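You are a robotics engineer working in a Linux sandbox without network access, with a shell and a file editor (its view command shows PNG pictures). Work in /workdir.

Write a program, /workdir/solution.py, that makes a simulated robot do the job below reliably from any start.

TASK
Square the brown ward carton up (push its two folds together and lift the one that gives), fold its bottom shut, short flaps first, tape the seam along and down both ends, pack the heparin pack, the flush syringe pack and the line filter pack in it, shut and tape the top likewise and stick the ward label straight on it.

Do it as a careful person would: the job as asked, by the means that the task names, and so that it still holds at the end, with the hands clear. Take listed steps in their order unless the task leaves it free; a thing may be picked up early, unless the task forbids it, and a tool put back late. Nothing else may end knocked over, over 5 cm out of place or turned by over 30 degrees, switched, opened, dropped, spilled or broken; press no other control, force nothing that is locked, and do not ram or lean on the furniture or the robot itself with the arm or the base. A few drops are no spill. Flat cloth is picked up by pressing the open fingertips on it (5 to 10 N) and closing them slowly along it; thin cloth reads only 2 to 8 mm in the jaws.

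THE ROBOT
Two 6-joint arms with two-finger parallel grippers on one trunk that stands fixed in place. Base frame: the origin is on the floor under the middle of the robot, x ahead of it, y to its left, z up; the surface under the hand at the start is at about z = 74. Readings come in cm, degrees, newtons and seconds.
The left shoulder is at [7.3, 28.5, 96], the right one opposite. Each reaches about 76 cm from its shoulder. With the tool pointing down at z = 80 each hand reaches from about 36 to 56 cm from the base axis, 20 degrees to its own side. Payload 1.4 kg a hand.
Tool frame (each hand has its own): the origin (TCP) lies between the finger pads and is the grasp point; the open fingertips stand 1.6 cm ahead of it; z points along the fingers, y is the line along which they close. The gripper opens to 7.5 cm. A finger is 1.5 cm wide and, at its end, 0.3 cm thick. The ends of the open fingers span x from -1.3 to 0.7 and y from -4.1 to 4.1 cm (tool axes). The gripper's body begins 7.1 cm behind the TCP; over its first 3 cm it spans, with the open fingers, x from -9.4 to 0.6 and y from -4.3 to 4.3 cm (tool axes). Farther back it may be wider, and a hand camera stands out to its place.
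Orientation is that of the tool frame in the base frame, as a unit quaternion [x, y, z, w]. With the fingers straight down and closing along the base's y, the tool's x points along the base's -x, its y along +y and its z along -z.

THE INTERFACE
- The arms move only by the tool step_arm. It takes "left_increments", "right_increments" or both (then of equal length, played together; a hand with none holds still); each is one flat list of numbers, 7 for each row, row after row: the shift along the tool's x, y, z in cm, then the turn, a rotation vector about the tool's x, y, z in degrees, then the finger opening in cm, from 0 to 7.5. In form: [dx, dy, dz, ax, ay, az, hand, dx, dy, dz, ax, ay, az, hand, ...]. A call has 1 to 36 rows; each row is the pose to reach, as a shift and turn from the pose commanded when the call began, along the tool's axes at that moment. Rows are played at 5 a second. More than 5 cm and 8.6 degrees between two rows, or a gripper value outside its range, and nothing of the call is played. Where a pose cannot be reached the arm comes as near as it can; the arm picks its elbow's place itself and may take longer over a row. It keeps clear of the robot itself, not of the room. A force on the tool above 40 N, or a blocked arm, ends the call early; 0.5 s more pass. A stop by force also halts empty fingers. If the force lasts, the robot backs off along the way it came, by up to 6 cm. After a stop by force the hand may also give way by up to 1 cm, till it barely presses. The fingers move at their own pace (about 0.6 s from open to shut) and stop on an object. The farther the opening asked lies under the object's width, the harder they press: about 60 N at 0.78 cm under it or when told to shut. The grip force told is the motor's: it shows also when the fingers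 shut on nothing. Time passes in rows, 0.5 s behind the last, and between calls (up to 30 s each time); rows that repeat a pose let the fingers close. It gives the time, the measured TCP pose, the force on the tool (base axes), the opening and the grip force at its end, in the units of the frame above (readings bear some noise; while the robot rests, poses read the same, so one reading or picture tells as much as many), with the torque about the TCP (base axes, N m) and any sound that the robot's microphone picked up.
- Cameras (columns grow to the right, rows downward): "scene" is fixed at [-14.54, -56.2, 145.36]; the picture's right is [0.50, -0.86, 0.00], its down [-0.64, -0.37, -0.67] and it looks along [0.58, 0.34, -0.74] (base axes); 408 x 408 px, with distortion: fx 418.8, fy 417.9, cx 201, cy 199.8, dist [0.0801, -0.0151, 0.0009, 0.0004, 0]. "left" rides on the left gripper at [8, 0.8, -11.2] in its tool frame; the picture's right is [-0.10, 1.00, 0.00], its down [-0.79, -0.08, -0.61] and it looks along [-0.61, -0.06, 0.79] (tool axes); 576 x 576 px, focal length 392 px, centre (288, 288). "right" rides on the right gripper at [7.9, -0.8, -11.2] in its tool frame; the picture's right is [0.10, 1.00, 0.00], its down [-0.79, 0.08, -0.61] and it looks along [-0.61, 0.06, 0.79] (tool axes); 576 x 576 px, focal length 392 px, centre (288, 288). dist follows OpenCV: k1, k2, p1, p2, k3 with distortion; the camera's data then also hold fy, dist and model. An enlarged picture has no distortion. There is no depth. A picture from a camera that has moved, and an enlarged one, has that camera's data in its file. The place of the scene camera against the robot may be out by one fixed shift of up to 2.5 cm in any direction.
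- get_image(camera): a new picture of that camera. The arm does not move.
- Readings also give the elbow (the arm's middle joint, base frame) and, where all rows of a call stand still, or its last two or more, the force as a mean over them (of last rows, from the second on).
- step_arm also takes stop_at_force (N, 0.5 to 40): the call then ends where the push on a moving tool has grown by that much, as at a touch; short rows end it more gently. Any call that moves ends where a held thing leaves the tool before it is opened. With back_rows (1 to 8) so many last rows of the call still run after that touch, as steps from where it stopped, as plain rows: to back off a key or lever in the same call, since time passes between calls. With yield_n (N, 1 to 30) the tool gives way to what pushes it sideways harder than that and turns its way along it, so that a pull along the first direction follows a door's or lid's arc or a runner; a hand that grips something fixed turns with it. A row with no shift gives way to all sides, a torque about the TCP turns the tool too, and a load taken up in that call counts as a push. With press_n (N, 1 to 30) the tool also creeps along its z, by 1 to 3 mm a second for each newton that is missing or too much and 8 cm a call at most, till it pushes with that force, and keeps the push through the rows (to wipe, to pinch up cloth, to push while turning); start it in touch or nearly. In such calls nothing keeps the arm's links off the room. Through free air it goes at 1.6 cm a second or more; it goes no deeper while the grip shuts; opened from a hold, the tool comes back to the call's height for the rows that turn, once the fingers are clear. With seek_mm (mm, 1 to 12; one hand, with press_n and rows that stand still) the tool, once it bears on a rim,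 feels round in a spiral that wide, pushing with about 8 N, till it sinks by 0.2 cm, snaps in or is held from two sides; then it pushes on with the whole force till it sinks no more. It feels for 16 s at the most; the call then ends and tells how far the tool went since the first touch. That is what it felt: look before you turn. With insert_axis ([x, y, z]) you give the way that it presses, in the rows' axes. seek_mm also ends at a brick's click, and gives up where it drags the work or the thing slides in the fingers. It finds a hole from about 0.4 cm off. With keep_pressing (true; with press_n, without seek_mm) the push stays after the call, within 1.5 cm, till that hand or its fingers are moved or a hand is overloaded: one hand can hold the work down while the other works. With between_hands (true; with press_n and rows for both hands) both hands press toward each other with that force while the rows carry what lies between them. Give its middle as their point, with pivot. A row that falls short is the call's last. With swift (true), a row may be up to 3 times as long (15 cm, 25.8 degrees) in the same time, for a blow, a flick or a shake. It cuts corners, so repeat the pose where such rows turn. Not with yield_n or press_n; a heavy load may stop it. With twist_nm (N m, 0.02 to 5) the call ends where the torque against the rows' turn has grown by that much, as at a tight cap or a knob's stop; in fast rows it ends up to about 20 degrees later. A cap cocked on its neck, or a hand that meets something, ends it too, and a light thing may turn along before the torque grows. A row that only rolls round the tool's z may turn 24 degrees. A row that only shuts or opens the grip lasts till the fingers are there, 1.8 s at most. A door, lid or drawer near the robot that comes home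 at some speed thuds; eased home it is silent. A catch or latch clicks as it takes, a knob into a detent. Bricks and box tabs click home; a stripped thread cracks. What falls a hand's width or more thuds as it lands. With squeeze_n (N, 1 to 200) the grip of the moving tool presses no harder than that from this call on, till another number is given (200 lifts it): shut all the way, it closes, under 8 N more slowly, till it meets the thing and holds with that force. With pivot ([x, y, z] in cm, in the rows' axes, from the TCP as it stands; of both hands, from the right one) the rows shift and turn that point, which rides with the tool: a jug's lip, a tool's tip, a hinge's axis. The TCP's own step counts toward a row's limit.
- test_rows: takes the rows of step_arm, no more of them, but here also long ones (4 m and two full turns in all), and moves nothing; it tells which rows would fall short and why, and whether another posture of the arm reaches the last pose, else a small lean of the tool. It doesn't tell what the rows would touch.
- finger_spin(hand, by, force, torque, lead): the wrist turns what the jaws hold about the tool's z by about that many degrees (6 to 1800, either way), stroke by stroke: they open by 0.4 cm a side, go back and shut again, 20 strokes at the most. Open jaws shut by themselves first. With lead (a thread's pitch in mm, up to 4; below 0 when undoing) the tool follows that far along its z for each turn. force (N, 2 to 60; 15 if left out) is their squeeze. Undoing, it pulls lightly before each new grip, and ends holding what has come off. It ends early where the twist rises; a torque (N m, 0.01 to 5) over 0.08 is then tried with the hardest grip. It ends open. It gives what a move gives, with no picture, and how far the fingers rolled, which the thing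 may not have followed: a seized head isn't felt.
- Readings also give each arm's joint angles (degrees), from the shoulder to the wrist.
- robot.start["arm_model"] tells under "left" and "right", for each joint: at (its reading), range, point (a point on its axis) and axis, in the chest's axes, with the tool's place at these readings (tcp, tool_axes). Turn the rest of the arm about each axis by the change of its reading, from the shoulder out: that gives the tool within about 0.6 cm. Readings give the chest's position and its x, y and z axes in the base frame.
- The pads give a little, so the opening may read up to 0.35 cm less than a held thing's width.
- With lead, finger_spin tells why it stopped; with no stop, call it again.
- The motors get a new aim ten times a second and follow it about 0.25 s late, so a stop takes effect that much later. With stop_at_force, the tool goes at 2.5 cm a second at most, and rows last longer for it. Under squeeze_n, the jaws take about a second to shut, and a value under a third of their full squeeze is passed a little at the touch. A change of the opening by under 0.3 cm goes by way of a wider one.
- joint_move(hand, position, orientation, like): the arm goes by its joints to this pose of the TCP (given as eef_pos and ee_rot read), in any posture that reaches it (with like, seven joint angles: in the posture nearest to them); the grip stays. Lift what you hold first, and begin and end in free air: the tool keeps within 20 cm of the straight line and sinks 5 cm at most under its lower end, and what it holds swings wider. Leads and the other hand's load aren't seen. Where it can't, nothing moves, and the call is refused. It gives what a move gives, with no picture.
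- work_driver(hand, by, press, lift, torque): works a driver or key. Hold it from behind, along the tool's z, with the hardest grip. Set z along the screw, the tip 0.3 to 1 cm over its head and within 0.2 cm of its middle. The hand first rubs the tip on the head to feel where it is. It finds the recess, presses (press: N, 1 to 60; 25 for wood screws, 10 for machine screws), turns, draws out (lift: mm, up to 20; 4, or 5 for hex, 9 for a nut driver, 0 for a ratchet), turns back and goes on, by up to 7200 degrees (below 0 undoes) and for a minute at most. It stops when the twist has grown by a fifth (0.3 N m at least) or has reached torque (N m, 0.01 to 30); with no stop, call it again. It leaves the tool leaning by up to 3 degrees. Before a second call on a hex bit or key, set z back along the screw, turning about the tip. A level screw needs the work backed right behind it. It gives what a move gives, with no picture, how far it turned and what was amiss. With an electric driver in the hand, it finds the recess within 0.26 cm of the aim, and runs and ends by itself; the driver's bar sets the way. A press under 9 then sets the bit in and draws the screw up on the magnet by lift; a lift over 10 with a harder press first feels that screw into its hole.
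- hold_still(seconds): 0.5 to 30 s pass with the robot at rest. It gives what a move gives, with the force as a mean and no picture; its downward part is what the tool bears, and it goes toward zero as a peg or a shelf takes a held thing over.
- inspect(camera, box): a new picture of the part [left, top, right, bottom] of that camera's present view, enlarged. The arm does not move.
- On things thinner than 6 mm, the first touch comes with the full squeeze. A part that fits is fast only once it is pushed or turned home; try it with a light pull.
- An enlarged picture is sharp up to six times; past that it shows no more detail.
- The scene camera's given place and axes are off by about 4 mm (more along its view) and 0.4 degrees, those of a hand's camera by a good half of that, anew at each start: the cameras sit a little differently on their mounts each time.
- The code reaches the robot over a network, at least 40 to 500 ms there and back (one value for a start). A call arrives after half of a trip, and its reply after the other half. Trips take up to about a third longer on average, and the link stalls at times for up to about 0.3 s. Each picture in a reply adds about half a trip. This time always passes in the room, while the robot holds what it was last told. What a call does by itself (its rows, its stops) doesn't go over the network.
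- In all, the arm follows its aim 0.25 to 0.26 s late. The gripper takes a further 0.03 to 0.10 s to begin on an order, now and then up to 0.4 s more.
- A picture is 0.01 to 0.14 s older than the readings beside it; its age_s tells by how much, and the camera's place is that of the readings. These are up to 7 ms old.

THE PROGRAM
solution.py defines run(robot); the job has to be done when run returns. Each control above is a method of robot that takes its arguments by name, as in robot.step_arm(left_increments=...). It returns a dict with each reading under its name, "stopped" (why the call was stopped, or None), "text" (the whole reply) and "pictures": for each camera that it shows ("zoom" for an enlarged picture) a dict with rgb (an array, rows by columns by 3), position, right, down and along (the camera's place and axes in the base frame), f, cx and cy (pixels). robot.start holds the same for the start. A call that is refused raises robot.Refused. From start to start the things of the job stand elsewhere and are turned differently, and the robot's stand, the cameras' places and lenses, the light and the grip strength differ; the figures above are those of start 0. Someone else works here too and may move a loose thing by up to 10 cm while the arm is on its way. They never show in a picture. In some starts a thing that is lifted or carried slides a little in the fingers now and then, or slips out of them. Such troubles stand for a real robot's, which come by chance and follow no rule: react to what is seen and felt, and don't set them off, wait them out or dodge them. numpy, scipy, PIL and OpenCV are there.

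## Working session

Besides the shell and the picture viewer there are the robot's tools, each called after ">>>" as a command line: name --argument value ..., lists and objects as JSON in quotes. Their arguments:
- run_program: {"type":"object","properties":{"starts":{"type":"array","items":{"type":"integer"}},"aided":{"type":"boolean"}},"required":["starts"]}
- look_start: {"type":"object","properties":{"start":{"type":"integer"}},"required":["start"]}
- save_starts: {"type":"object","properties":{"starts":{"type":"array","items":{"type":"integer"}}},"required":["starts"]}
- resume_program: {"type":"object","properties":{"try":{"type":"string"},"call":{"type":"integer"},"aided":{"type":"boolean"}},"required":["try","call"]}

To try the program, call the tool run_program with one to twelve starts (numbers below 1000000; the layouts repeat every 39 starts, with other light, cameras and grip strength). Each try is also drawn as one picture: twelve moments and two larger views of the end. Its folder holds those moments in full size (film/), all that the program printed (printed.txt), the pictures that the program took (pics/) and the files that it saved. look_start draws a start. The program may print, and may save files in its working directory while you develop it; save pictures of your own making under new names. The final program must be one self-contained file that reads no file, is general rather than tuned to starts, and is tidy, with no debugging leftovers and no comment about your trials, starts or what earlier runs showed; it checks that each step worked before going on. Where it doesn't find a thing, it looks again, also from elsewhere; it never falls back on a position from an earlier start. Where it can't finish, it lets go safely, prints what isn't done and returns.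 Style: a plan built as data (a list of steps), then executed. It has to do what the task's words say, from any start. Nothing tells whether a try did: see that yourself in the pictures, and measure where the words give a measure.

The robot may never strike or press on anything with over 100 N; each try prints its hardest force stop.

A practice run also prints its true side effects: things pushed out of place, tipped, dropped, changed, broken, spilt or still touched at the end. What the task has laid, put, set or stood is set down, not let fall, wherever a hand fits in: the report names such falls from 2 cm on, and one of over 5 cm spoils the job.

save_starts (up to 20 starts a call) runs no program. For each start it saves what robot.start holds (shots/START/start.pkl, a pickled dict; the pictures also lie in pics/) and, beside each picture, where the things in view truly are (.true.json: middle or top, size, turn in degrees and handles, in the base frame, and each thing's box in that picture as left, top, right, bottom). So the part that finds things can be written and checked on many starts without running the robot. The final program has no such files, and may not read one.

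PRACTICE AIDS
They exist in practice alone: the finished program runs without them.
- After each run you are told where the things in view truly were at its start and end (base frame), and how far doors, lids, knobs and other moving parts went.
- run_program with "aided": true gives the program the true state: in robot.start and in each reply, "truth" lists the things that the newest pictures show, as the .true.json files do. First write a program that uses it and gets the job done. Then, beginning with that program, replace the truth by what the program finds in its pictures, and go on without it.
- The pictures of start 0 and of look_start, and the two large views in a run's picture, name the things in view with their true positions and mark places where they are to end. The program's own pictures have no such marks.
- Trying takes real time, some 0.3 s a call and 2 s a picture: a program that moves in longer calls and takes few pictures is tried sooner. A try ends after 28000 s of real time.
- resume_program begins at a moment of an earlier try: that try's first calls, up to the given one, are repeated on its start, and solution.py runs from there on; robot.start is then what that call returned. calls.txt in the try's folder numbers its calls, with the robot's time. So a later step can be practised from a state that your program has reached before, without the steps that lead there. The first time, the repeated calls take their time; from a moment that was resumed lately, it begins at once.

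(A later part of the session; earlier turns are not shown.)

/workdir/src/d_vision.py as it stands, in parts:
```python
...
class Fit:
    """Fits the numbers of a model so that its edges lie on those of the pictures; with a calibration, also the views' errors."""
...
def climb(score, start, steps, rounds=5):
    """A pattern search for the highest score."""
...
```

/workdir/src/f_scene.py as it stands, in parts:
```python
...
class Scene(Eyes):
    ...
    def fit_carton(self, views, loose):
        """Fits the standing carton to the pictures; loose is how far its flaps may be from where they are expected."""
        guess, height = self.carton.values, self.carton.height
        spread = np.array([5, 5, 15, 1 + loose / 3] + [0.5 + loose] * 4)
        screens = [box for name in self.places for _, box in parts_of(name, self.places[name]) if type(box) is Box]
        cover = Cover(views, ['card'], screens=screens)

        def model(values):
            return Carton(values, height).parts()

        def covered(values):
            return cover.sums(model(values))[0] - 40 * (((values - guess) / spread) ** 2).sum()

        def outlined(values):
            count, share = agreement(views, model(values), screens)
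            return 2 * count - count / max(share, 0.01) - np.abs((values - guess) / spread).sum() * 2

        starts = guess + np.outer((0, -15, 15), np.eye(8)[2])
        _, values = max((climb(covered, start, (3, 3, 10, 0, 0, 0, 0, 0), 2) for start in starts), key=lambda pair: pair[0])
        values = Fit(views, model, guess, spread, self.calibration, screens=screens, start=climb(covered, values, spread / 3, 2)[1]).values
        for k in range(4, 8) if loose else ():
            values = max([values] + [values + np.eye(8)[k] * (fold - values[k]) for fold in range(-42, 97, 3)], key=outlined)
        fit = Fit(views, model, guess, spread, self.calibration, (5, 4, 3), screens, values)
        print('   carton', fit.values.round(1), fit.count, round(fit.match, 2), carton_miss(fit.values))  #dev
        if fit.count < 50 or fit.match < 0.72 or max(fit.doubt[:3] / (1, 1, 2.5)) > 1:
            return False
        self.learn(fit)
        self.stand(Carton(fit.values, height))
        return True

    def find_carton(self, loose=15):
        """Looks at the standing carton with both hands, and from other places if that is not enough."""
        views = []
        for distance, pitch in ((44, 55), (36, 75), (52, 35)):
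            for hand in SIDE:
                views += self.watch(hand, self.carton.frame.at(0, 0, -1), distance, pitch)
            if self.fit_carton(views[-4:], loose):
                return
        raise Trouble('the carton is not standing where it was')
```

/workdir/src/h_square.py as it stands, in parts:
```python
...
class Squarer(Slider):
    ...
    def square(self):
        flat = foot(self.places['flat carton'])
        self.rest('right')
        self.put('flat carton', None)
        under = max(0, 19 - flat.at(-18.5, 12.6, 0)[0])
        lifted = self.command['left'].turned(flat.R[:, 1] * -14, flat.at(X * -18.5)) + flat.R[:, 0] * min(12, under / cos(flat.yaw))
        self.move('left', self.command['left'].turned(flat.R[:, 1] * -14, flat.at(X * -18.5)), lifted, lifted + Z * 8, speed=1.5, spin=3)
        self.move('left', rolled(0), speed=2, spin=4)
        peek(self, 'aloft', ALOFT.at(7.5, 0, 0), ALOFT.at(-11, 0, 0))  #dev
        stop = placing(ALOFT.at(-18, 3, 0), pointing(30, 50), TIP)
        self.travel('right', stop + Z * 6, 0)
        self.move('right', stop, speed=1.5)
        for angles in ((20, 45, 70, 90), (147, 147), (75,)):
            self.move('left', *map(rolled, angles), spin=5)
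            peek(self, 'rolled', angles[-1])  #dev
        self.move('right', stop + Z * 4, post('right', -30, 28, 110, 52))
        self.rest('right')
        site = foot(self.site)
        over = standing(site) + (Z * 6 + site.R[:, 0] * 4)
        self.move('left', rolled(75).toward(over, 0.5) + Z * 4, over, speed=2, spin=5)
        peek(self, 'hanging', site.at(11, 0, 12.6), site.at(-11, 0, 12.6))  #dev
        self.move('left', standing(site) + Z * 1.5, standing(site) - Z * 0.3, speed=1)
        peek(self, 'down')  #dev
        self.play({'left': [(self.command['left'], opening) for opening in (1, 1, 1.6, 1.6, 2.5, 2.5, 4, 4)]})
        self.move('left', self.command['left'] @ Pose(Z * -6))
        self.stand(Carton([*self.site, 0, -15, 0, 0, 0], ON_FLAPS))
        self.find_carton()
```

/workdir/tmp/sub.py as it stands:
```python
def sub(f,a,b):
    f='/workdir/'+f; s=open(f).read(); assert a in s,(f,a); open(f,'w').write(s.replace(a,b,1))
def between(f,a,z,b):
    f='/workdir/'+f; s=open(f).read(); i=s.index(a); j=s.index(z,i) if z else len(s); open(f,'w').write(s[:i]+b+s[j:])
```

```bash
cd /workdir && cat src/i_fold.py src/j_tape.py; cat dev/harness.py dev/r1.py dev/mk.sh dev/resume.sh
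```

```text
# ---------------------------------------------------------------- folding flaps

FOLD_RADIUS = 5.6
CREASE_FORCE = {'near': 4, 'far': 4, 'inner': 7, 'outer': 7}


class Folder(Squarer):
    def fold_poses(self, wall, choice, folds):
        along, R = choice
        return [placing(self.carton.flap(wall, fold).at(0.4, along, FOLD_RADIUS), R, TIP) for fold in folds]

    def fold_choice(self, hand, wall, last, lean, alongs=(0, -2, 2), **options):
        """Where and how the shut fingertips can follow a flap; lean tells how far they should point into the carton."""
        hinge, first = self.carton.hinge(wall), self.carton.folds[wall] - 25
        choices = [(cost * 0.4 + abs(R[:, 2] @ hinge.R[:, 0] + lean) * 2 + abs(along - alongs[0]) * 0.1, (along, R)) for along in alongs
                   for cost, R in postures(hand, hinge.p, range(-60, 61, 15), range(25, 96, 10), range(-90, 91, 30))]
        return self.choose(hand, choices, lambda choice: self.fold_poses(wall, choice, np.linspace(first, last, 4)),
                           opening=0, skip=(wall + ' flap',), enough=1.5, **options)

    def crease_force(self, wall, fold):
        return self.carton.flap(wall, fold).R[:, 0] * -CREASE_FORCE[wall] * ramp(fold - self.carton.folds[wall], 0, 25)

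    def fold(self, pushes, holder=None):
        """Each hand bends its (wall, choice, last angle) and lets it spring back. Returns the least share of its way that a flap went.

        A holder is the left hand's pose on the carton; it takes up the push."""
        folds = {hand: np.linspace(self.carton.folds[wall] - 25, last, 30) for hand, (wall, _, last) in pushes.items()}
        poses = {hand: self.fold_poses(wall, choice, folds[hand]) for hand, (wall, choice, _) in pushes.items()}
        paths = {}
        for hand, (wall, _, _) in pushes.items():
            self.travel(hand, poses[hand][0], 0)
            forces = [self.crease_force(wall, fold) for fold in folds[hand]]
            paths[hand] = [(pushing(hand, pose, force), 0) for pose, force in zip(poses[hand], forces)]
            if holder:
                paths['left'] = [(pushing('left', holder, force * [-0.6, -0.6, 0] - Z * 18), 0) for force in forces]
        self.settle(*pushes, tries=1)
        self.play({hand: path + path[-1:] * 3 for hand, path in paths.items()})
        reached = {}
        for hand, (wall, _, _) in pushes.items():
            x, _, z = self.carton.hinge(wall).local(self.pose(hand).at(TIP))
            reached[wall] = bearing([z, -x]) + 4
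        peek(self, 'bent', {k: round(v) for k, v in reached.items()})  #dev
        back = {hand: [(pose, 0) for pose in path[:12:-2]] for hand, path in poses.items()}
        self.play({**{hand: path[::-3] for hand, path in paths.items()},
                   **{hand: path + [(path[-1][0] + self.carton.flap(pushes[hand][0], 30).R[:, 0] * 3 + Z * 2, 0)] for hand, path in back.items()}})
        self.stand(self.carton.folded(**{wall: max(self.carton.folds[wall], 0.7 * angle - 13.5) for wall, angle in reached.items()}))
        return reached

    def fold_short_flaps(self):
        """Both hands fold the short flaps in together, so that the light carton stays where it is."""
        for _ in range(3):
            left = self.fold_choice('left', 'near', 108, 0.6, other=self.balls('right', REST['right']))
            hands = np.vstack([arm_balls('left', pose, 0) for pose in self.fold_poses('near', left, (40, 80, 108))])
            self.fold({'left': ('near', left, 108), 'right': ('far', self.fold_choice('right', 'far', 108, 0.45, other=hands), 108)})
            self.find_carton()
            if min(self.carton.folds['near'], self.carton.folds['far']) > 40:
                return
        raise Trouble('the short flaps do not fold')

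    def crease_short_flaps(self, last):
        """Bends them down into the carton, so that they stay nearly level."""
        self.rest('left')
        for wall in ('far', 'near'):
            self.fold({'right': (wall, self.fold_choice('right', wall, last, -0.15), last)})
        self.find_carton()

    def hold_down(self, spots, pitch, force, **options):
        """The left hand's shut fingertips press on the carton, at one of these spots. Returns their pose."""
        frame = self.carton.frame
        choices = [(cost + 0.15 * k, placing(frame.at(spot), R, TIP)) for k, spot in enumerate(spots)
                   for cost, R in postures('left', frame.p, range(-60, 31, 10), range(20, 71, 10), range(-90, 91, 30), pitch)]
        pose = self.choose('left', choices, lambda pose: [pose + Z * 1.2], opening=0, enough=1.5, **options)
        print('   hold', frame.local(pose.at(TIP)), frame.R.T @ pose.R[:, 2], self.gauge('left', 0, **options)([pose + Z * 1.2]))  #dev
        self.travel('left', pose + Z * 2.5 - pose.R[:, 2] * 1.5, 0)
        self.settle('left', tries=1)
        self.move('left', pose + Z * 0.5, pushing('left', pose, -Z * force), speed=0.8)
        return pose

    def let_go(self, hand, pose):
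        self.move(hand, pose + Z, pose + Z * 2.5 - pose.R[:, 2] * 3, speed=1.2)

    def fold_long_flap(self, wall):
        """The left hand holds the carton by its near end while the right one folds the flap. Returns how far it went."""
        side, lean = (1, 0.2) if wall == 'outer' else (-1, 0.6)
        expected = arm_balls('left', placing(self.carton.frame.at(10, 2.6 * side, 0.4), pointing(radial('left', self.carton.frame.p), 40), TIP), 0)
        choice = self.fold_choice('right', wall, 88, lean, [x * side for x in (6, 4, 2, 0)], other=expected)
        hands = np.vstack([arm_balls('right', pose, 0) for pose in self.fold_poses(wall, choice, (-25, 30, 60, 88))])
        holder = self.hold_down([(10, 2.6 * side, 0.3), (10, 4 * side, 0.3)], 40, 18, skip=('near',), other=hands)
        reached = self.fold({'right': (wall, choice, 88)}, holder)[wall]
        self.let_go('left', holder)
        self.find_carton()
        return reached

    def fold_long_flaps(self, crease):
        for wall in ('outer', 'inner'):
            for more in (4, 8, None):
                if self.fold_long_flap(wall) > 70 and self.carton.folds[wall] > 36:
                    break
                if more is None:
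                    raise Trouble('the %s flap does not fold' % wall)
                if self.carton.folds['outer'] < 25:
                    self.crease_short_flaps(crease + more)


# ---------------------------------------------------------------- the tape gun

GUN, GUN_WEIGHT, HANDLE = 'tape gun', 4.9, 2.2
ROLLER, GUN_MIDDLE = np.array([14.15, -5, 2.9]), np.array([2.5, -0.5, 2.9])
# The gun lies nose away, but is worked with the hand the other way round: so it is first turned on the table.
TURNING_GRIPS = [(abs(lean) * 0.02 + abs(x + 7) * 0.1, Pose([x, -1.75, 2.9], turn(Y * lean) @ axes(-Z, x=-X)))
                 for x in (-6, -7.5, -9) for lean in (-24, -12, 0, 10, 20)]
WORKING_GRIP = Pose([-5, -1.75, 2.9], axes(heading(0, -65), x=X))
# The roller's way in the carton's frame: x, z, the nose's tilt, and the push along x and z.
TAPE_ON = [(-14.2, -5.5, 90, 0, 0), (-12.4, -5.5, 90, 3, 0), (-12.4, -5.5, 90, 6, 0), (-12.4, -2.5, 90, 6, 1), (-12.4, 0.4, 90, 6, 1),
           (-12.05, 1.4, 86, 5, -3), (-11.2, 1.75, 82, 3, -6), (-8, 1.7, 70, 2, -6), (-4, 1.7, 70, 2, -6), (0.5, 1.7, 70, 2, -6)]
TAPE_OFF = [(3.5, 1.6, 65, 2, -6), (7, 1.6, 55, 2, -6), (10.5, 1.6, 45, 2, -6), (13.6, 1, 38, 2, 0), (13, -1, 35, 0.5, -1.5),
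            (12.3, -1.5, 35, -3.5, -1.5), (12.3, -5.3, 35, -3.5, -2)]
TAPE_CUT = [(13.5, -5, 60, 0, 0), (15.3, -4.6, 85, 0, 0), (17, -6, 85, 0, 0), (18, -7, 85, 0, 0), (19, -7.5, 90, 0, 0), (20.5, -7.5, 90, 0, 0)]


class Taper(Folder):
    def grip_keys(self, frame, grip):
        return [frame @ grip + Z * 0.4, frame @ grip @ Pose(Z * -7)]

    def take(self, name, grip, opening, width, lift, squeeze=200):
        """Shuts the right hand on a thing that it stands over, and lifts it a little. False, if it holds nothing of that width."""
        goal = foot(self.places[name]) @ grip
        self.move('right', goal @ Pose(Z * -3.5), opening=opening, speed=2)
        self.settle('right', tries=1)
        self.move('right', goal, speed=1.2)
        if abs(self.grip('right', 0, squeeze) - width + 0.15) > 0.55:
            self.grip('right', opening)
            self.move('right', goal @ Pose(Z * -7), speed=2)
            return False
        self.lying, self.hold, self.load['right'] = self.places[name], grip, carried(grip.inverse(), BALLS[name])
        self.put(name, None)
        self.move('right', goal + Z * lift, speed=1.2)
        return self.holds(name, width)

    def holds(self, name, width):
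        """Whether the thing is still in the right hand; if not, it is looked for below."""
        if self.width('right') > width - 0.8:
            return True
        frame, self.load['right'] = self.command['right'] @ self.hold.inverse(), EMPTY
        self.put(name, (*frame.p[:2], self.lying[2]))
        self.locate(name, 'right')
        return False

    def lay(self, name, place, opening):
        goal = foot(place) @ self.hold
        if max(self.command['right'].gap(goal)) > 2:
            self.travel('right', goal + Z * 5)
        self.move('right', goal + Z, goal, speed=0.8)
        self.grip('right', opening)
        self.load['right'] = EMPTY
        self.put(name, place)
        self.move('right', goal @ Pose(Z * -7), speed=2)

    def turning_grip(self, *frames):
        _, grip, room, _ = self.best('right', TURNING_GRIPS, lambda grip: [pose for frame in frames for pose in self.grip_keys(frame, grip)],
                                     opening=5, skip=(GUN, 'table', 'arm'))
        return grip, room

    def turning_way(self, place):
        """The grip and the frames by which the gun is best swung round to this place, and the room that they leave."""
        fixed, start, best = Obstacles(self.things, (GUN,)), foot(self.places[GUN]), (-99, None, None)
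        for detour in sorted(product(range(-6, 7, 3), range(-6, 10, 3), [0]), key=np.linalg.norm):
            frames = [start.toward(foot(place), share) + np.multiply(detour, sin(180 * share) ** 0.5) for share in np.arange(0, 1, 0.125)] + [foot(place)]
            room = min(fixed.nearest(carried(frame, BALLS[GUN]))[0] for frame in frames) + 1
            if room > best[0] and best[0] < 1.5:
                grip, hand_room = self.turning_grip(*frames[::2])
                best = max(best, (min(room, hand_room), grip, frames), key=lambda way: way[0])
        return best

    def turn_gun(self, place):
        for _ in range(4):
            room, grip, frames = self.turning_way(place)
            if room < -0.5:
                raise Trouble('there is no room to turn the tape gun')
            self.arrive('right', self.grip_keys(frames[0], grip)[1], 5)
            if self.locate(GUN, 'right', self.look('right')) < 2.5 and self.take(GUN, grip, 5, HANDLE, 0.7):
                self.move('right', *[frame @ grip + Z * 0.7 for frame in frames[1:]], speed=1.5, spin=4)
                self.lay(GUN, place, 5)
                if self.locate(GUN, 'right', self.look('right')) < 2:
                    return
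        raise Trouble('the tape gun could not be turned')

    def stage_gun(self):
        """Lays the gun where the working grip can be taken, out of the carton's way."""
        self.gun_home = self.places[GUN]
        self.shift_until(GUN, lambda frame, slack: self.turning_grip(frame)[1] > 0.4 + 0.8 * slack, force=9)
        self.gun_start = self.places[GUN]
        fixed, gauge = Obstacles(self.things, (GUN,)), self.gauge('right', 4.5, (GUN, 'table', 'arm'))
        zone = np.vstack([claim(self.site)[0], carried(foot(self.site + Z * TURN_OVER_YAW), TURN_ROOM)])
        places = []
        for shift in product(range(-10, 17, 2), range(-10, 17, 2), range(-10, 121, 10)):
            frame = foot(self.gun_start + shift)
            room = gauge(self.grip_keys(frame, WORKING_GRIP), 0.5)[0]
            if room > 0.5:
                balls = carried(frame, BALLS[GUN])
                room = min(room, fixed.nearest(balls)[0], between(balls, zone) + 1, self.desk.margin(frame.at(HUB)) - 4,
                           Obstacles(TRUNK).nearest(balls + [0, 0, 4, 0])[0], 2)
                places += [(np.hypot(*shift[:2]) * 0.05 + abs(shift[2]) * 0.005 - room, shift)] * int(room > 0.3)
        self.gun_stage = next((self.gun_start + shift for _, shift in sorted(places)[:40]
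                               if not any(shift) or self.turning_way(self.gun_start + shift)[0] > 0), None)
        if self.gun_stage is None:
            raise Trouble('there is no place to lay the tape gun ready')
        print('   stage', self.gun_home.round(), self.gun_start.round(), self.gun_stage.round())  #dev
        if any(self.gun_stage != self.gun_start):
            self.turn_gun(self.gun_stage)

    def upright(self, x, z, tilt, y=0):
        """The right hand's pose for the roller at this place in the carton's frame."""
        R = np.column_stack([heading(180, -tilt), heading(180, 90 - tilt), Y])
        return self.carton.frame @ placing(np.array([x, y, z]), R, ROLLER) @ self.hold

    def bearing_on(self, pose, force):
        """The command that carries the gun at this pose and presses its roller on with this force."""
        roller, middle, lift = self.hold.local(ROLLER), self.hold.local(GUN_MIDDLE), Z * GUN_WEIGHT
        return pushing('right', pose, force + lift, roller, cross(pose.R @ (middle - roller), lift) * 0.01)

    def check_gun(self):
        """The left hand looks how the gun lies in the right one, and where that puts it against the carton. True, if it is fit to work."""
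        views = self.watch('left', self.carton.frame.at(0, 0, 7), 42, 35, OPEN)
        tool, height = self.pose('right'), self.carton.height

        def hold(values):
            return Pose(self.hold.p + values[:3], turn(values[3:]) @ self.hold.R)

        def gun(values):
            return parts_of(GUN, tool @ hold(values).inverse())

        cover, spread = Cover(views, {colour for colour, _ in SHAPES[GUN]}), np.array([1.2, 0.4, 1, 1.5, 6, 1.5])
        _, start = climb(lambda values: cover.sums(gun(values))[0] - 5 * ((values / spread) ** 2).sum(), np.zeros(6), spread, 3)
        fit = Fit(views, lambda values: gun(values[:6]) + Carton(values[6:], height).parts(), np.r_[np.zeros(6), self.carton.values],
                  np.r_[spread, 0.5, 0.5, 1.5, 1.5, 5, 5, 5, 5], self.calibration, start=np.r_[start, self.carton.values])
        count, match = agreement(views, gun(fit.values[:6]), self.screens())
        print('   gun in hand', start, fit.values[:6], fit.doubt[:6], count, round(match, 2), (fit.values[6:] - self.carton.values)[:3], gun_miss(self, tool @ hold(fit.values[:6]).inverse(), fit.values[6:]))  #dev
        if count < 15 or match < 0.5 or abs(fit.values[4]) > 14:
            return False
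        self.learn(fit)
        self.hold = (tool @ hold(fit.values[:6]).inverse()).inverse() @ self.pose('right')
        self.stand(Carton(fit.values[6:], height))
        return True

    def fetch_gun(self):
        for _ in range(4):
            self.rest('left')
            self.locate(GUN, 'right')
            if self.gauge('right', 4.5, (GUN, 'table'))(self.grip_keys(foot(self.places[GUN]), WORKING_GRIP))[0] < 0.2:
                self.turn_gun(self.gun_stage)
            self.arrive('right', self.grip_keys(foot(self.places[GUN]), WORKING_GRIP)[1], 4.5)
            if self.take(GUN, WORKING_GRIP, 4.5, HANDLE, 4):
                self.travel('right', self.bearing_on(self.upright(-4, 9.5, 65), ZERO))
                if self.holds(GUN, HANDLE):
                    if self.check_gun():
                        return
                    self.lay(GUN, self.gun_stage, 4.5)
        raise Trouble('the tape gun could not be taken')

    def shut_flaps(self):
        """The open left hand comes down on both long flaps and follows them till they lie flat. Returns its pose there."""
        frame = self.carton.frame

        def astride(fold):
            pose = frame @ placing(np.array([6.5, 0, 0.4 + FOLD_RADIUS * cos(fold) + 0.3 * sin(fold)]), pointing(180, 45), TIP)
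            return pose, min(OPEN, 2 * (FLAP - FOLD_RADIUS * sin(fold) + 0.3 * cos(fold)))

        self.arrive('left', astride(25)[0] + Z * 2, OPEN)
        self.play({'left': [(pushing('left', astride(fold)[0], -Z * 20 * ramp(fold, 35, 70)), astride(fold)[1]) for fold in (25, *range(30, 91, 4), 90)]})
        peek(self, 'shut', frame.local(self.pose('left').at(TIP)))  #dev
        if frame.local(self.pose('left').at(TIP))[2] > 1.8:
            raise Trouble('the long flaps do not shut')
        self.stand(self.carton.folded(**dict.fromkeys(WALLS, 90)))
        return astride(90)[0]

    def roll(self, way, drift):
        """Leads the roller along the way, taking out how it drifts wherever it does not press. True, once the tape is cut."""
        frame = self.carton.frame
        for x, z, tilt, push_x, push_z in way:
            force = np.array([push_x, 0, push_z])
            text = self.move('right', self.bearing_on(self.upright(x + drift[0], z + drift[2], tilt, drift[1]), frame.R @ force), speed=0.5, spin=3, rows=3)
            miss = [x, 0, z] - frame.local(self.pose('right').at(self.hold.local(ROLLER)))
            print(f' {x}:', *miss.round(1), end='')  #dev
            drift += 0.6 * miss * (abs(force) < 3) * (force.any() or x < 0 or Y)
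            if 'snap' in text:
                return True
        return False

    def tape(self):
        self.travel('right', self.bearing_on(self.upright(-16, -3, 90), ZERO))
        astride, drift = self.shut_flaps(), np.zeros(3)
        self.roll(TAPE_ON, drift)
        peek(self, 'half')  #dev
        ahead = [self.upright(*step[:3]) for step in TAPE_OFF + TAPE_CUT]
        gun = {'gun %d %d' % (i, k): box for i, pose in enumerate(ahead) for k, (_, box) in enumerate(parts_of(GUN, pose @ self.hold.inverse()))}
        self.move('left', astride + Z * 1.5, astride + (Z * 2 + self.carton.frame.R[:, 0] * 4), speed=1)
        holder = self.hold_down([(x, -5.7, 0.6) for x in (3, 6, 0, -3)], 45, 20, skip=('flap',),
                                other=np.vstack([arm_balls('right', pose, 2) for pose in ahead]), extra=gun)
        self.roll(TAPE_OFF, drift)
        peek(self, 'down')  #dev
        cut = self.roll(TAPE_CUT, drift)
        peek(self, 'cut', cut)  #dev
        if not cut:
            raise Trouble('the tape did not come off the gun')
        self.move('right', self.bearing_on(self.upright(19, -5, 88), ZERO), speed=1)
        self.let_go('left', holder)
        self.move('right', *[self.bearing_on(self.upright(*step), ZERO) for step in ((18, 4, 88, 4), (8, 7, 88, 7))], speed=2)
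        self.rest('left')
        self.lay(GUN, self.gun_stage, 4.5)
        self.find_carton(0)


# ---- development harness
import pickle, base64, time, traceback
from copy import deepcopy
np.set_printoptions(precision=2, suppress=True, linewidth=190)
KNOWN = ['t:', 'chest', 'stops so far', 'stopped in'] + [h + k for h in SIDE for k in ('_eef', '_ee_rot', '_ft_', '_gripper_w', '_finger_f', '_joint a', '_elbow', '_mean f', ' joints allow')]
LOG = dict(n=0, T={}, fresh=[], views=[], step='')
def note(r):
    if r.get('truth') is not None: LOG['fresh'] = []
    for t in r.get('truth') or []:
        k = t['name'].replace('brown ward carton ', ''); LOG['T'][k] = t; LOG['fresh'].append(k)
_call, _look = Arms.call, Eyes.look
def call(self, name, **kw):
    LOG['n'] += 1; r = _call(self, name, **kw); note(r); LOG['last'] = r
    if name not in ('get_image', 'inspect'):
        extra = [l[:170] for l in r['text'].split('\n') if not any(l.startswith(p) for p in KNOWN)]
        if extra: print('  !', LOG['n'], extra)
    return r
def look(self, *hands):
    out = []
    for h in hands:
        out += _look(self, h); p = LOG['last']['pictures'][h]; P = self.read(h); O = self.pose(OTHER[h])
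        LOG['views'].append(dict(n=LOG['n'], step=str(LOG['step']), job=(dict(self.places), self.carton and (self.carton.values, self.carton.height)), hand=h, pic={k: v for k, v in p.items() if k != 'rgb'}, read=(P.p, P.R), width=self.width(h), other=arm_balls(OTHER[h], O, self.width(OTHER[h])),
                                 cal=(self.calibration.offset.copy(), self.calibration.doubt.copy()), T=dict(LOG['T']), fresh=list(LOG['fresh']), tables=deepcopy(self.tables)))
    pickle.dump(LOG['views'], open('views.pkl', 'wb'))
    return out
Arms.call, Eyes.look = call, look
def truth(*tag):
    T = LOG['T']; c = T.get('brown ward carton', {}) if 'brown ward carton' in LOG['fresh'] else {}
    print(f"#{LOG['n']}", *tag, *([c['centre'], c['yaw'], c['tilt']] if c else []), ' '.join(f"{''.join(w[0] for w in k.split())}={t['now']:.0f}" for k, t in sorted(T.items()) if 'now' in t and k in LOG['fresh'] and k != 'back wall' and (abs(t['now']) > .5)))

def peek(job, *tag, cams=('scene',)):
    seen = []
    for c in cams: job.call('get_image', camera=c); seen += LOG['fresh']
    LOG['fresh'] = seen; T = LOG['T']
    truth(*tag, *[f"{k[0]}{T[k]['centre']}" for k in ('left wall', 'right wall', 'back wall') if k in seen])
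def check(job, *names):
    T = LOG['T']; out = []
    for n in names or job.places:
        try:
            if n == 'flat carton':
                a = np.array(T['left wall']['centre']); k = np.array(T['back wall']['centre']); p = np.array([*((a * 15 + k * 22) / 37)[:2], bearing(a - k)])
            else: t = T[{'tape gun': 'red tape gun'}.get(n, n)]; p = np.array([*t['centre'][:2], t['yaw']])
            d = job.places[n] - p; d[2] = wrap(d[2], 180); out.append(f'{n[:3]}{d.round(1)}')
        except KeyError: pass
    return ' '.join(out)
def carton_miss(v):
    T = LOG['T']; seen = set(k for d in LOG['views'][-2:] for k in d['fresh'])
    if not all(k in seen for k in ('left wall', 'right wall')): return ''
    a, b = np.array(T['left wall']['centre']), np.array(T['right wall']['centre'])
    return 'miss', np.r_[v[:2] - (a + b)[:2] / 2, wrap(v[2] - bearing(a - b), 180)].round(1), ' '.join(f"{''.join(w[0] for w in k.split())}={t['now']:.0f}" for k, t in sorted(T.items()) if 'now' in t and k in seen and k != 'back wall' and abs(t['now']) > 3)
def gun_miss(job, frame, v):
    T = LOG['T']
    if not all(k in LOG['fresh'] for k in ('red tape gun', 'left wall', 'right wall')): return ''
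    a, b = np.array(T['left wall']['centre']), np.array(T['right wall']['centre']); B = level(*(a + b)[:2] / 2, 0, bearing(a - b))
    return 'miss', (level(*v[:2], 0, v[2]).local(frame.at(0, 0, 2.9)) - B.local(T['red tape gun']['centre'])).round(1), T['red tape gun']['tilt']
def snapshot(job, name):
    state = {k: v for k, v in job.__dict__.items() if k not in ('robot', 'reading')}
    def plain(o):
        if isinstance(o, (Pose, Box, Desk, Carton, Calibration)): return ('@', type(o).__name__, plain(o.__dict__))
        if isinstance(o, dict): return {k: plain(v) for k, v in o.items()}
        return o
    pickle.dump((plain(state), LOG['T']), open(f"state_{LOG['n']:03d}_{name}.pkl", 'wb'))
def restore(job, blob):
    def rich(o):
        if isinstance(o, tuple) and len(o) == 3 and isinstance(o[0], str) and o[0] == '@':
            x = object.__new__(globals()[o[1]]); x.__dict__.update(rich(o[2])); return x
        if isinstance(o, dict): return {k: rich(v) for k, v in o.items()}
        return o
    state, LOG['T'] = pickle.loads(base64.b64decode(blob)); job.__dict__.update(rich(state))
RESUME = None
def drive(job, plan):
    note(job.robot.start); first = 0
    if RESUME: restore(job, RESUME[2]); LOG['n'] = RESUME[0]; first = RESUME[1]
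    for k, (name, *args) in list(enumerate(plan))[first:]:
        LOG['step'] = name; t = time.time()
        try: getattr(job, name)(*args) if isinstance(name, str) else name(job, *args)
        except Trouble as e: print('TROUBLE', LOG['n'], name, str(e)[:300], [f'{f.name}:{f.lineno}' for f in traceback.extract_tb(e.__traceback__)][1:]); return
        if isinstance(name, str): print(f"== {k} {name} #{LOG['n']} {time.time() - t:.0f}s", check(job) if name in ('survey',) else ''); snapshot(job, k + 1)
class Job(Taper): pass
STEPS_DEV=[('survey',),('make_room',),('take_flap',),('square',),('stage_gun',),('fold_short_flaps',),('crease_short_flaps',142),('fold_long_flaps',142),('fetch_gun',),('tape',)]
def run(robot): drive(Job(robot),STEPS_DEV)
#!/bin/bash
cd /workdir; cat src/*.py dev/harness.py "$@" > solution.py; python3 -m py_compile solution.py
#!/bin/bash
# usage: resume.sh RUNDIR STEPINDEX devfile ; builds solution.py that goes on with that step
cd /workdir; F=$(ls $1/state_*_$2.pkl); N=$(basename $F | cut -d_ -f2); N=$((10#$N))
echo "RESUME=($N,$2,'$(base64 -w0 $F)')" > tmp/res.py; dev/mk.sh $3 tmp/res.py; echo "call $N"
```

```bash
cd /workdir && cat runs/056_start22/printed.txt | cut -c1-220 | tail -32; cat old/dev1/flip.py; cat old/dev1/l2.py; cat dev/dry.py dev/fake.py
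```

```text
== 0 survey #16 36s fla[-0.5 -0.6 -0.4] tap[-0.6 -0.6  0.4] war[-0.1 -1.   0.5] hep[ 0.1 -0.6 -1.1] flu[ 0.1 -0.6 -0.8] lin[-0.4 -0.8 -0.1]
   site [ 44.  -25.5 124. ] bench [ 45.68 -33.84] 47 False
== 1 make_room #16 1s 
   pin [ 7.  -5.   0.9]
   floor 0.35
#35 edge 1.35 [ 7.05 12.59  1.16] [51.3, -27.7, 74.2] -133.0 0 lw=2 rw=2
#37 nudged [ 7.2  11.07  5.67] l[53.7, -25.2, 74.8] r[38.6, -41.3, 74.4] b[41.1, -38.7, 75.1] [51.3, -27.7, 74.2] -133.0 0 lbf=-37 lw=2 rw=2
#44 pinched 0.32 l[53.7, -25.2, 74.8] r[38.6, -41.2, 74.4] b[41.1, -38.6, 75.1] [51.3, -27.7, 74.2] -133.0 0 lbf=-46 lw=2 rw=2
== 2 take_flap #45 47s 
#49 aloft [ 54.65  -9.71 102.35] [ 42.76 -23.89 102.35] l[53.3, -8.8, 101.1] r[37.6, -24.1, 98.7] b[40.4, -22.0, 100.3] [50.6, -10.9, 99.6] -135.0 20 btf=-1 lbf=-18 lw=7 rtf=1 rw=7
#53 rolled 90 l[48.0, -13.1, 94.3] r[32.3, -29.1, 94.0] b[40.9, -22.1, 101.8] [39.5, -20.2, 86.6] -134.0 9 btf=-1 lbf=-9 lw=89 rtf=1 rw=89
#55 rolled 147 l[45.2, -16.8, 94.1] r[34.8, -36.4, 95.6] b[44.3, -22.6, 99.7] [35.6, -30.6, 90.0] -118.0 21 btf=-1 lbf=-23 lw=135 rtf=1 rw=135
#57 rolled 75 l[50.0, -11.2, 95.5] r[39.1, -25.8, 82.5] b[44.0, -20.7, 96.3] [45.1, -16.3, 81.7] -127.0 37 btf=-1 lbf=-22 lw=111 rtf=1 rw=111
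#61 hanging [ 37.85 -16.38  86.6 ] [ 50.15 -34.62  86.6 ] l[36.1, -10.7, 93.2] r[49.8, -28.2, 90.4] b[49.2, -15.0, 92.3] [36.7, -23.9, 91.3] -52.0 86 btf=-1 lbf=-32 lw=88 rw=88
#63 down l[38.9, -15.0, 87.2] b[52.5, -19.0, 87.6] [40.0, -28.0, 86.9] -49.0 87 btf=-1 ftf=2 lbf=-26 lw=85
   carton [ 46.1 -23.5 131.4  -6.6   5.1   0.3  -0.    0.3] 221 0.93 ('miss', array([-0.6, -0.4,  0.2]), 'lbf=-23 lw=84 rw=84')
== 3 square #69 60s 
   stage [ 26. -55. -41.] [ 26. -55. -41.] [ 32. -49.   9.]
== 4 stage_gun #82 20s 
#87 bent {'near': 147, 'far': 111} l[34.9, -27.4, 79.1] r[56.0, -34.3, 79.4] b[51.3, -32.5, 74.7] [39.5, -29.2, 83.8] -18.0 177 bbf=-2 btf=2 ftf=1 lbf=-15 lw=35 rbf=1 rw=35
   carton [ 37.7 -26.5 181.6  -6.9  90.    1.5  64.5  10.2] 16 0.07 ('miss', array([-7.7,  4.4, 19.7]), 'lbf=-15 lw=35 rw=35')
   carton [ 40.6 -25.  127.2 -10.9  89.4   5.1  64.7  53.6] 58 0.11 
   carton [ 40.9 -25.2 127.9  -9.6  89.6  10.   65.1  56.3] 49 0.09 ('miss', array([ -4.5,   5.7, -34. ]), 'lbf=-15 lw=35 rw=35')
TROUBLE 100 fold_short_flaps the carton is not standing where it was ['fold_short_flaps:1507', 'find_carton:1145']
def centre(b):
    """body frame: origin at the middle of the walls, x toward the near end"""
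    T=b.T; c=[np.array(T[k]['centre']) for k in ('left wall','right wall','front wall','back wall') if k in b.seen]
    return c
def slide(b,B,B2,press=4):
    P={}
    for h,x in (('left',7),('right',-6)):
        ch=[(abs(p-55)*.02+abs(ro)*.005+abs(a)*.01,pointing(radial(h,B.at(x,0,0))+a,p,ro)) for a in (-20,0,20) for p in (40,50,60,70) for ro in (-60,-30,0,30,60)]
        ps=lambda R,ks=(0,7,14),up=0:[placing(B.toward(B2,k/14).at(x,3,.55+up),R,TIP) for k in ks]
        R,room,why=b.choose(h,ch,lambda R:ps(R,up=1.5),opening=0,skip=('arm','flap'),enough=1); print(h,round(room,1),why)
        P[h]=ps(R,range(15)); b.travel(h,P[h][0]+Z*3,0)
    b.play({h:[(p,0) for p in [P[h][0]+Z*k for k in (2,1,0)]+[pushing(h,p,-Z*press) for p in P[h][:1]*3+P[h]+P[h][-1:]]+[P[h][-1]+Z*k for k in (0,1,2,4)]] for h in SIDE})
def quarter(b,C,yaw,stage,s,cone=33,F=7,op=5):
    ax=heading(yaw); side=cross(Z,ax)
    def mid(th,lift=1):
        t=(stage*90+th)*s; R=turn(ax*t); pts=np.array([R@(side*y+Z*z) for y in (-7.7,7.7) for z in (5.6,-12.8)])
        return np.array([C[0],C[1],TABLE])+Z*(-pts[:,2].min()+lift*np.interp(th,[0,12,78,90],[0,1.5,1.5,0]))
    L=lambda th,out=0:placing(mid(th)+ax*(11.2+out),turn(ax*s*(th-45))@pointing(yaw+180,cone),[-1.0,0,1.6])
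    keep=b.things; b.things={**others(b),'carton sweep':Box(level(*mid(45),yaw),(21.4,30,30))}
    ch=[(abs(ro)*.003+(1-pointing(a,p)[:,2]@ax)*3,(pointing(a,p,ro),a,p,ro)) for a in range(20,101,8) for p in range(10,61,10) for ro in range(-100,101,20)]
    ps=lambda c,ths=(0,45,90),out=0:[placing(mid(th)-ax*(11.2+out),c[0],TIP) for th in ths]
    c,room,why=b.choose('right',ch,lambda c:ps(c,out=1.2),opening=0,skip=('arm',),enough=1.5); print(c[1:],round(room,1),why,b.room('left',[L(t,1) for t in (0,45,90)],op,skip=('arm',)))
    Rr=lambda th,out=0:ps(c,(th,),out)[0]
    b.things=keep; b.travel('left',L(0,3),op); b.travel('right',Rr(0,3),0)
    for h,P in (('left',L(0,3)),('right',Rr(0,3))): b.settle(h,P,.2,1)
    def both(th,f,out=0): return {'left':(pushing('left',L(th,out),-ax*f),op),'right':(pushing('right',Rr(th,out),ax*f),0)}
    def run(seq): b.play({h:[s[h] for s in seq] for h in SIDE})
    run([both(0,0,o) for o in (2,1,0)]+[both(0,F*k/4) for k in range(1,5)]); look(b,'scene'); b.state('clamp',b.force('left'),b.force('right'))
    run([both(th,F) for th in np.arange(3,46,3)]); look(b,'scene','right'); b.state('45')
    run([both(th,F) for th in np.arange(48,91,3)]); look(b,'scene'); b.state('90')
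    run([both(90,F*k/4) for k in (3,2,1,0)]+[both(90,0,o) for o in (1,2,3)]); look(b,'scene','left'); b.state('off',[(k[0],b.T[k]['centre']) for k in ('left wall','right wall') if k in b.seen])
def trial(b):
    t=b.T['ward label']; L=level(*t['centre'],t['yaw']); b.things=others(b); b.things.pop('ward label')
    def st(tag,size=22):
        look(b,'right'); szoom(b,b.pose('right').p+L.R[:,1]*3,size); t=b.T['ward label']; print('#',b.n,tag,b.pose('right').p,t['centre'],t['yaw'],t['tilt'],t['size'],b.force('right'),b.width('right'))
    P=Pose(L.at(2.7,-4.9,.3),pointing(8,20,-90)); print(inverse('right',P))
    d=heading(8)
    b.travel('right',P-d*5,3); b.settle('right',P-d*5); st('before')
    b.move('right',b.command['right']+d*5,speed=1); b.settle('right',P,tries=1); st('at')
    b.grip('right',0); st('shut')
    b.move('right',b.command['right']+(Z*2-L.R[:,1]*.5),speed=.5); st('lift')
    b.move('right',b.command['right']+(Z*3-L.R[:,1]*2),speed=.5); st('lift2')
    b.move('right',b.command['right']+(Z*2-L.R[:,1]*6-d*4),speed=1); st('free')
    at,u,v=b.flat()
    Q=Pose([52,-28,84],pointing(-5,20,-90)); b.move('right',Q+Z*6,Q,speed=2); st('over')
    Q=Pose([55,-28,80],pointing(-5,25,-90)); b.move('right',Q,speed=1); st('low')
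    b.move('right',Q-Z*3.3,speed=.5); st('down')
    b.move('right',b.command['right']+Z*.3,opening=1,rows=3); b.move('right',b.command['right']-d*4,speed=.5); st('out')
    b.move('right',b.command['right']+(Z*6-d*3),speed=1); st('away')
"""kinematic dry run with the truth in place of vision: python3 dev/dry.py [-v] START..."""
import sys,pickle,io,contextlib,os
os.chdir('/workdir'); exec(open('solution.py').read())
LAY=pickle.load(open('tmp/lay.pkl','rb'))
class Fake:
    class Refused(Exception): pass
    def __init__(s,n):
        s.start=pickle.load(open(f'shots/{n}/start.pkl','rb')); s.n=0; s.msgs=[]
        s.P={h:forward(h,np.delete(s.start[h+'_joint angles'],2))[0] for h in SIDE}; s.g={h:7.5 for h in SIDE}
    def reply(s):
        r={'text':'t: 0'+' snap'*(sys._getframe(6).f_locals.get('push_x') is not None and sys._getframe(6).f_locals.get('x')==18),'stopped':None,'pictures':{}}
        for h in SIDE: r.update({h+'_eef_pos':s.P[h].p,h+'_joint angles':np.insert(inverse(h,s.P[h])[0],2,0),h+'_gripper_width':s.g[h],h+'_ft_force':np.zeros(3),h+'_ft_torque':np.zeros(3)})
        return r
    def step_arm(s,**k):
        s.n+=1; rows={h:np.reshape(k[h+'_increments'],(-1,7)) for h in SIDE if h+'_increments' in k}; P0=dict(s.P); worst={}
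        W=Obstacles({**TRUNK,**s.job.things,'table':Box(Pose([40,0,69]),(200,200,8))},('flat','carton','what may')+('gun',)*(sys._getframe(4).f_code.co_name in('grip','move')))
        for i in range(len(next(iter(rows.values())))):
            for h,r in rows.items():
                P=P0[h]@Pose(r[i,:3],turn(r[i,3:6])); d,a=P.gap(s.P[h]); s.P[h]=P; s.g[h]=r[i,6]
                c={'reach':inverse(h,P)[1]/5-.3,'row':min(5-d,8.6-a)}
                B=s.job.balls(h,P,r[i,6]); tip=np.linalg.norm(B[:,:3]-P.p,axis=1)<2+r[i,6]/2
                g,n=W.nearest(B[~tip]); c[n]=g
                c['arm']=between(B,arm_balls(OTHER[h],s.P[OTHER[h]],s.g[OTHER[h]]))-2
                for n,v in c.items():
                    if v<min(0,worst.get((h,n),0)): worst[h,n]=v
        if worst:
            st=[f for f in traceback.extract_stack() if f.name not in('call','play','move','step_arm','travel','arrive')][-1]
            s.msgs.append(f'{st.name}:{st.lineno} '+', '.join(f'{h[0]} {n} {v:.1f}' for (h,n),v in worst.items()))
        return s.reply()
    def other(s,**k): s.n+=1; return s.reply()
    get_image=inspect=hold_still=other
def peek(*a,**k): pass
truth=snapshot=carton_miss=gun_miss=peek
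exec(open('dev/fake.py').read())
verbose='-v' in sys.argv
for n in [int(a) for a in sys.argv[1:] if a!='-v'] or [n for n in LAY if FULL(LAY[n])]:
    f=Fake(n); f.job=Dry(f); f.job.truth=LAY[n]; out=io.StringIO(); t=time.time(); LOG['n']=0
    with contextlib.redirect_stdout(sys.stdout if verbose else out): drive(f.job,STEPS_DEV)
    L=out.getvalue().splitlines(); keep=[l.strip()[:150] for l in L if 'TROUBLE' in l or (os.environ.get('SHOW') and any(w in l for w in os.environ['SHOW'].split(',')))]
    print(n,getattr(f.job,'site',''),f.n,f'{time.time()-t:.0f}s',sum('slide' in l for l in L),'|'.join(keep),'|'.join(dict.fromkeys(f.msgs))[:400],flush=True)
def FULL(T): return all(k in T for k in ('left wall','back wall','red tape gun','carton leaflet'))
class Dry(Job):
    def survey(s):
        T=s.truth; a=np.array(T['left wall']['centre']); k=np.array(T['back wall']['centre'])
        s.put('flat carton',[*((a*15+k*22)/37)[:2],bearing(a-k)])
        for n in list(SHAPES)[1:]: t=T[{'tape gun':'red tape gun'}.get(n,n)]; s.put(n,[*t['centre'][:2],t['yaw']])
        D=s.desk=object.__new__(Desk); lf=T['carton leaflet']; D.yaw=-45 if lf['yaw']+90<-20 else 0; D.frame=level(0,0,TABLE,D.yaw)
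        c=D.frame.local(s.middle('flat carton')); D.front,D.back,D.left=c[0]-20,c[0]+52,max(D.frame.local(s.middle(n))[1] for n in s.places)+11
        D.boxes={'left wall':Box(D.frame@Pose([0,D.left+21,50]),(400,40,100)),'back wall':Box(D.frame@Pose([D.back+21,0,50]),(40,400,100)),
                 'leaflet':Box(level(*lf['centre'][:2],TABLE,lf['yaw']+90)@Pose(X*-9.65,turn(Y*20))@Pose([8,0,10]),(16,43,37))}
        D.border=D.frame.local(carried(foot(s.places['tape gun']),BALLS['tape gun'])[:,:3])[:,1].min()-7
        s.things.update({**D.boxes,'other work':Box(D.frame@Pose([60,D.border-30,0]),(200,60,18))})
        s.rest('right','left')
    def look(s,*h): return [None]
    def locate(s,*a,**k): return 0
    def fit_carton(s,*a,**k): return True
    def touch(s,hand,pose,way,at=TIP): s.move(hand,pose+way*.2); return 0
    def grip(s,hand,opening,squeeze=200):
        Job.grip(s,hand,opening,squeeze); f=traceback.extract_stack()[-2].name
        return {'pinch_flap':.25,'take':sys._getframe(1).f_locals.get('width')}.get(f,opening)
    def check_gun(s): s.watch('left', s.carton.frame.at(0, 0, 7), 42, 35); return True
    def roll(s,way,drift):
        for x,z,t,*f in way: s.move('right',s.upright(x,z,t),speed=1,spin=5)
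        return True
    def holds(s,*a): return True
    def nudge_flap(s,*a): Job.nudge_flap(s,*a); return True
INK=dict(table=(112,135,118),card=(170,125,80),tape=(190,120,40),red=(185,55,50),white=(215,208,200),dark=(35,38,42),pack=(215,208,200),green=(40,140,90),blue=(50,90,180))
def render(f,hand):
    s=SIDE[hand]; C=f.P[hand]@Pose([8,.8*s,-11.2],axes(unit([-.61,-.06*s,.79]),x=unit([-.10*s,1,0])))
    v=object.__new__(View); v.eye=C; v.focal=392.; v.centre=np.array([288.,288]); W=f.world; D=W.desk
    im=np.zeros((576,576,3),np.uint8); im[:]=(60,45,35)
    def draw(b,ink):
        o=v.outline(b.corners())
        if o is not None: cv2.fillConvexPoly(im,np.int32(np.clip(o,-2e4,2e4)*16),ink,cv2.LINE_AA,4)
    draw(Box(D.frame@Pose([(D.front+D.back)/2,D.left-80,-.05]),(D.back-D.front,160,.1)),INK['table'])
    for b in D.boxes.values(): draw(b,INK['white']) if b is not D.boxes['leaflet'] else draw(Box(b.pose@Pose([-8,0,4]),(.1,42,28)),INK['white'])
    J=f.job; places=J.places if J.desk and len(J.places)>=1 and 'other work' in J.things and LOG['step']!='survey' else W.places; parts=[]
    for n,p in places.items():
        parts+=[(q,0) for q in parts_of(n,p)]
        if n in PACKS: z=PACKS[n][1]; parts.append(((PACKS[n][0],Box(foot(p)@Pose([0,1.5,z[2]]),(z[0],1.5,.02))),-6))
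    if J.carton: parts+=[(q,0) for q in J.carton.parts()]
    if len(J.load['right'])>60: parts+=[(q,-30) for q in parts_of(GUN,f.P['right']@J.hold.inverse())]
    parts+=[(('dark',b),0) for b in TRUNK.values()]
    for k,((c,b),bias) in enumerate(sorted(parts,key=lambda q:-np.linalg.norm(q[0][1].pose.p-C.p)-q[1]+3*q[0][1].pose.p[2]*(q[0][0]!='card'))): draw(b,tuple(int(x*(1-.06*(k%3))) for x in INK[c]))
    return dict(rgb=im,position=C.p,right=C.R[:,0],down=C.R[:,1],along=C.R[:,2],f=392.,cx=288.,cy=288.)
if '-r' in sys.argv:
    sys.argv.remove('-r'); Truthful=Dry
    class Dry(Job):
        touch=Truthful.touch; grip=Truthful.grip; nudge_flap=Truthful.nudge_flap; holds=Truthful.holds; roll=Truthful.roll
    def get_image(f,camera):
        if not hasattr(f,'world'):
            f.world=Truthful(f); f.world.truth=f.job.truth; f.world.rest=lambda *a:0; f.world.survey()
        r=f.other(); r['pictures']={camera:render(f,camera)}; return r
    Fake.get_image=get_image
    _gi=get_image; SHOTS=[]
    def get_image(f,camera):
        r=_gi(f,camera); SHOTS.append(r['pictures'][camera]['rgb']); pickle.dump(SHOTS[-24:],open('tmp/shots.pkl','wb')); return r
    Fake.get_image=get_image
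```

```bash
cd /workdir && cat tmp/sub.py && cat > tmp/e1.py <<'EOF'
from sub import *
f='src/f_scene.py'
between(f,"        def outlined(values):","        starts = guess","")
sub(f,"""        values = Fit(views, model, guess, spread, self.calibration, screens=screens, start=climb(covered, values, spread / 3, 2)[1]).values
        for k in range(4, 8) if loose else ():
            values = max([values] + [values + np.eye(8)[k] * (fold - values[k]) for fold in range(-42, 97, 3)], key=outlined)
        fit = Fit(views, model, guess, spread, self.calibration, (5, 4, 3), screens, values)
""","""        fit = Fit(views, model, guess, spread, self.calibration, screens=screens, start=climb(covered, values, spread / 3, 2)[1])
""")
sub(f,"spread = np.array([5, 5, 15, 1 + loose / 3] + [0.5 + loose] * 4)","spread = np.array([5, 5, 15, 1 + loose] + [0.5 + loose] * 4)")
sub(f,"def find_carton(self, loose=15):","def find_carton(self, loose=4):")
sub('src/h_square.py',"[*self.site, 0, -15, 0, 0, 0]","[*self.site, -3, -22, 0, 0, 0]")
f='src/i_fold.py'
sub(f,"FOLD_RADIUS = 5.6","FOLD_RADIUS, RUN_UP = 5.6, 30")
sub(f,"self.carton.folds[wall] - 25\n","self.carton.folds[wall] - RUN_UP\n")
sub(f,"np.linspace(self.carton.folds[wall] - 25, last, 30)","np.linspace(self.carton.folds[wall] - RUN_UP, last, 30)")
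EOF
PYTHONPATH=tmp python3 tmp/e1.py && grep -n "starts = guess" -B6 -A6 src/f_scene.py && dev/resume.sh runs/056_start22 3 dev/r1.py
```

```text
def sub(f,a,b):
    f='/workdir/'+f; s=open(f).read(); assert a in s,(f,a); open(f,'w').write(s.replace(a,b,1))
def between(f,a,z,b):
    f='/workdir/'+f; s=open(f).read(); i=s.index(a); j=s.index(z,i) if z else len(s); open(f,'w').write(s[:i]+b+s[j:])
132-        def model(values):
133-            return Carton(values, height).parts()
134-
135-        def covered(values):
136-            return cover.sums(model(values))[0] - 40 * (((values - guess) / spread) ** 2).sum()
137-
138:        starts = guess + np.outer((0, -15, 15), np.eye(8)[2])
139-        _, values = max((climb(covered, start, (3, 3, 10, 0, 0, 0, 0, 0), 2) for start in starts), key=lambda pair: pair[0])
140-        fit = Fit(views, model, guess, spread, self.calibration, screens=screens, start=climb(covered, values, spread / 3, 2)[1])
141-        print('   carton', fit.values.round(1), fit.count, round(fit.match, 2), carton_miss(fit.values))  #dev
142-        if fit.count < 50 or fit.match < 0.72 or max(fit.doubt[:3] / (1, 1, 2.5)) > 1:
143-            return False
144-        self.learn(fit)
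call 45
```

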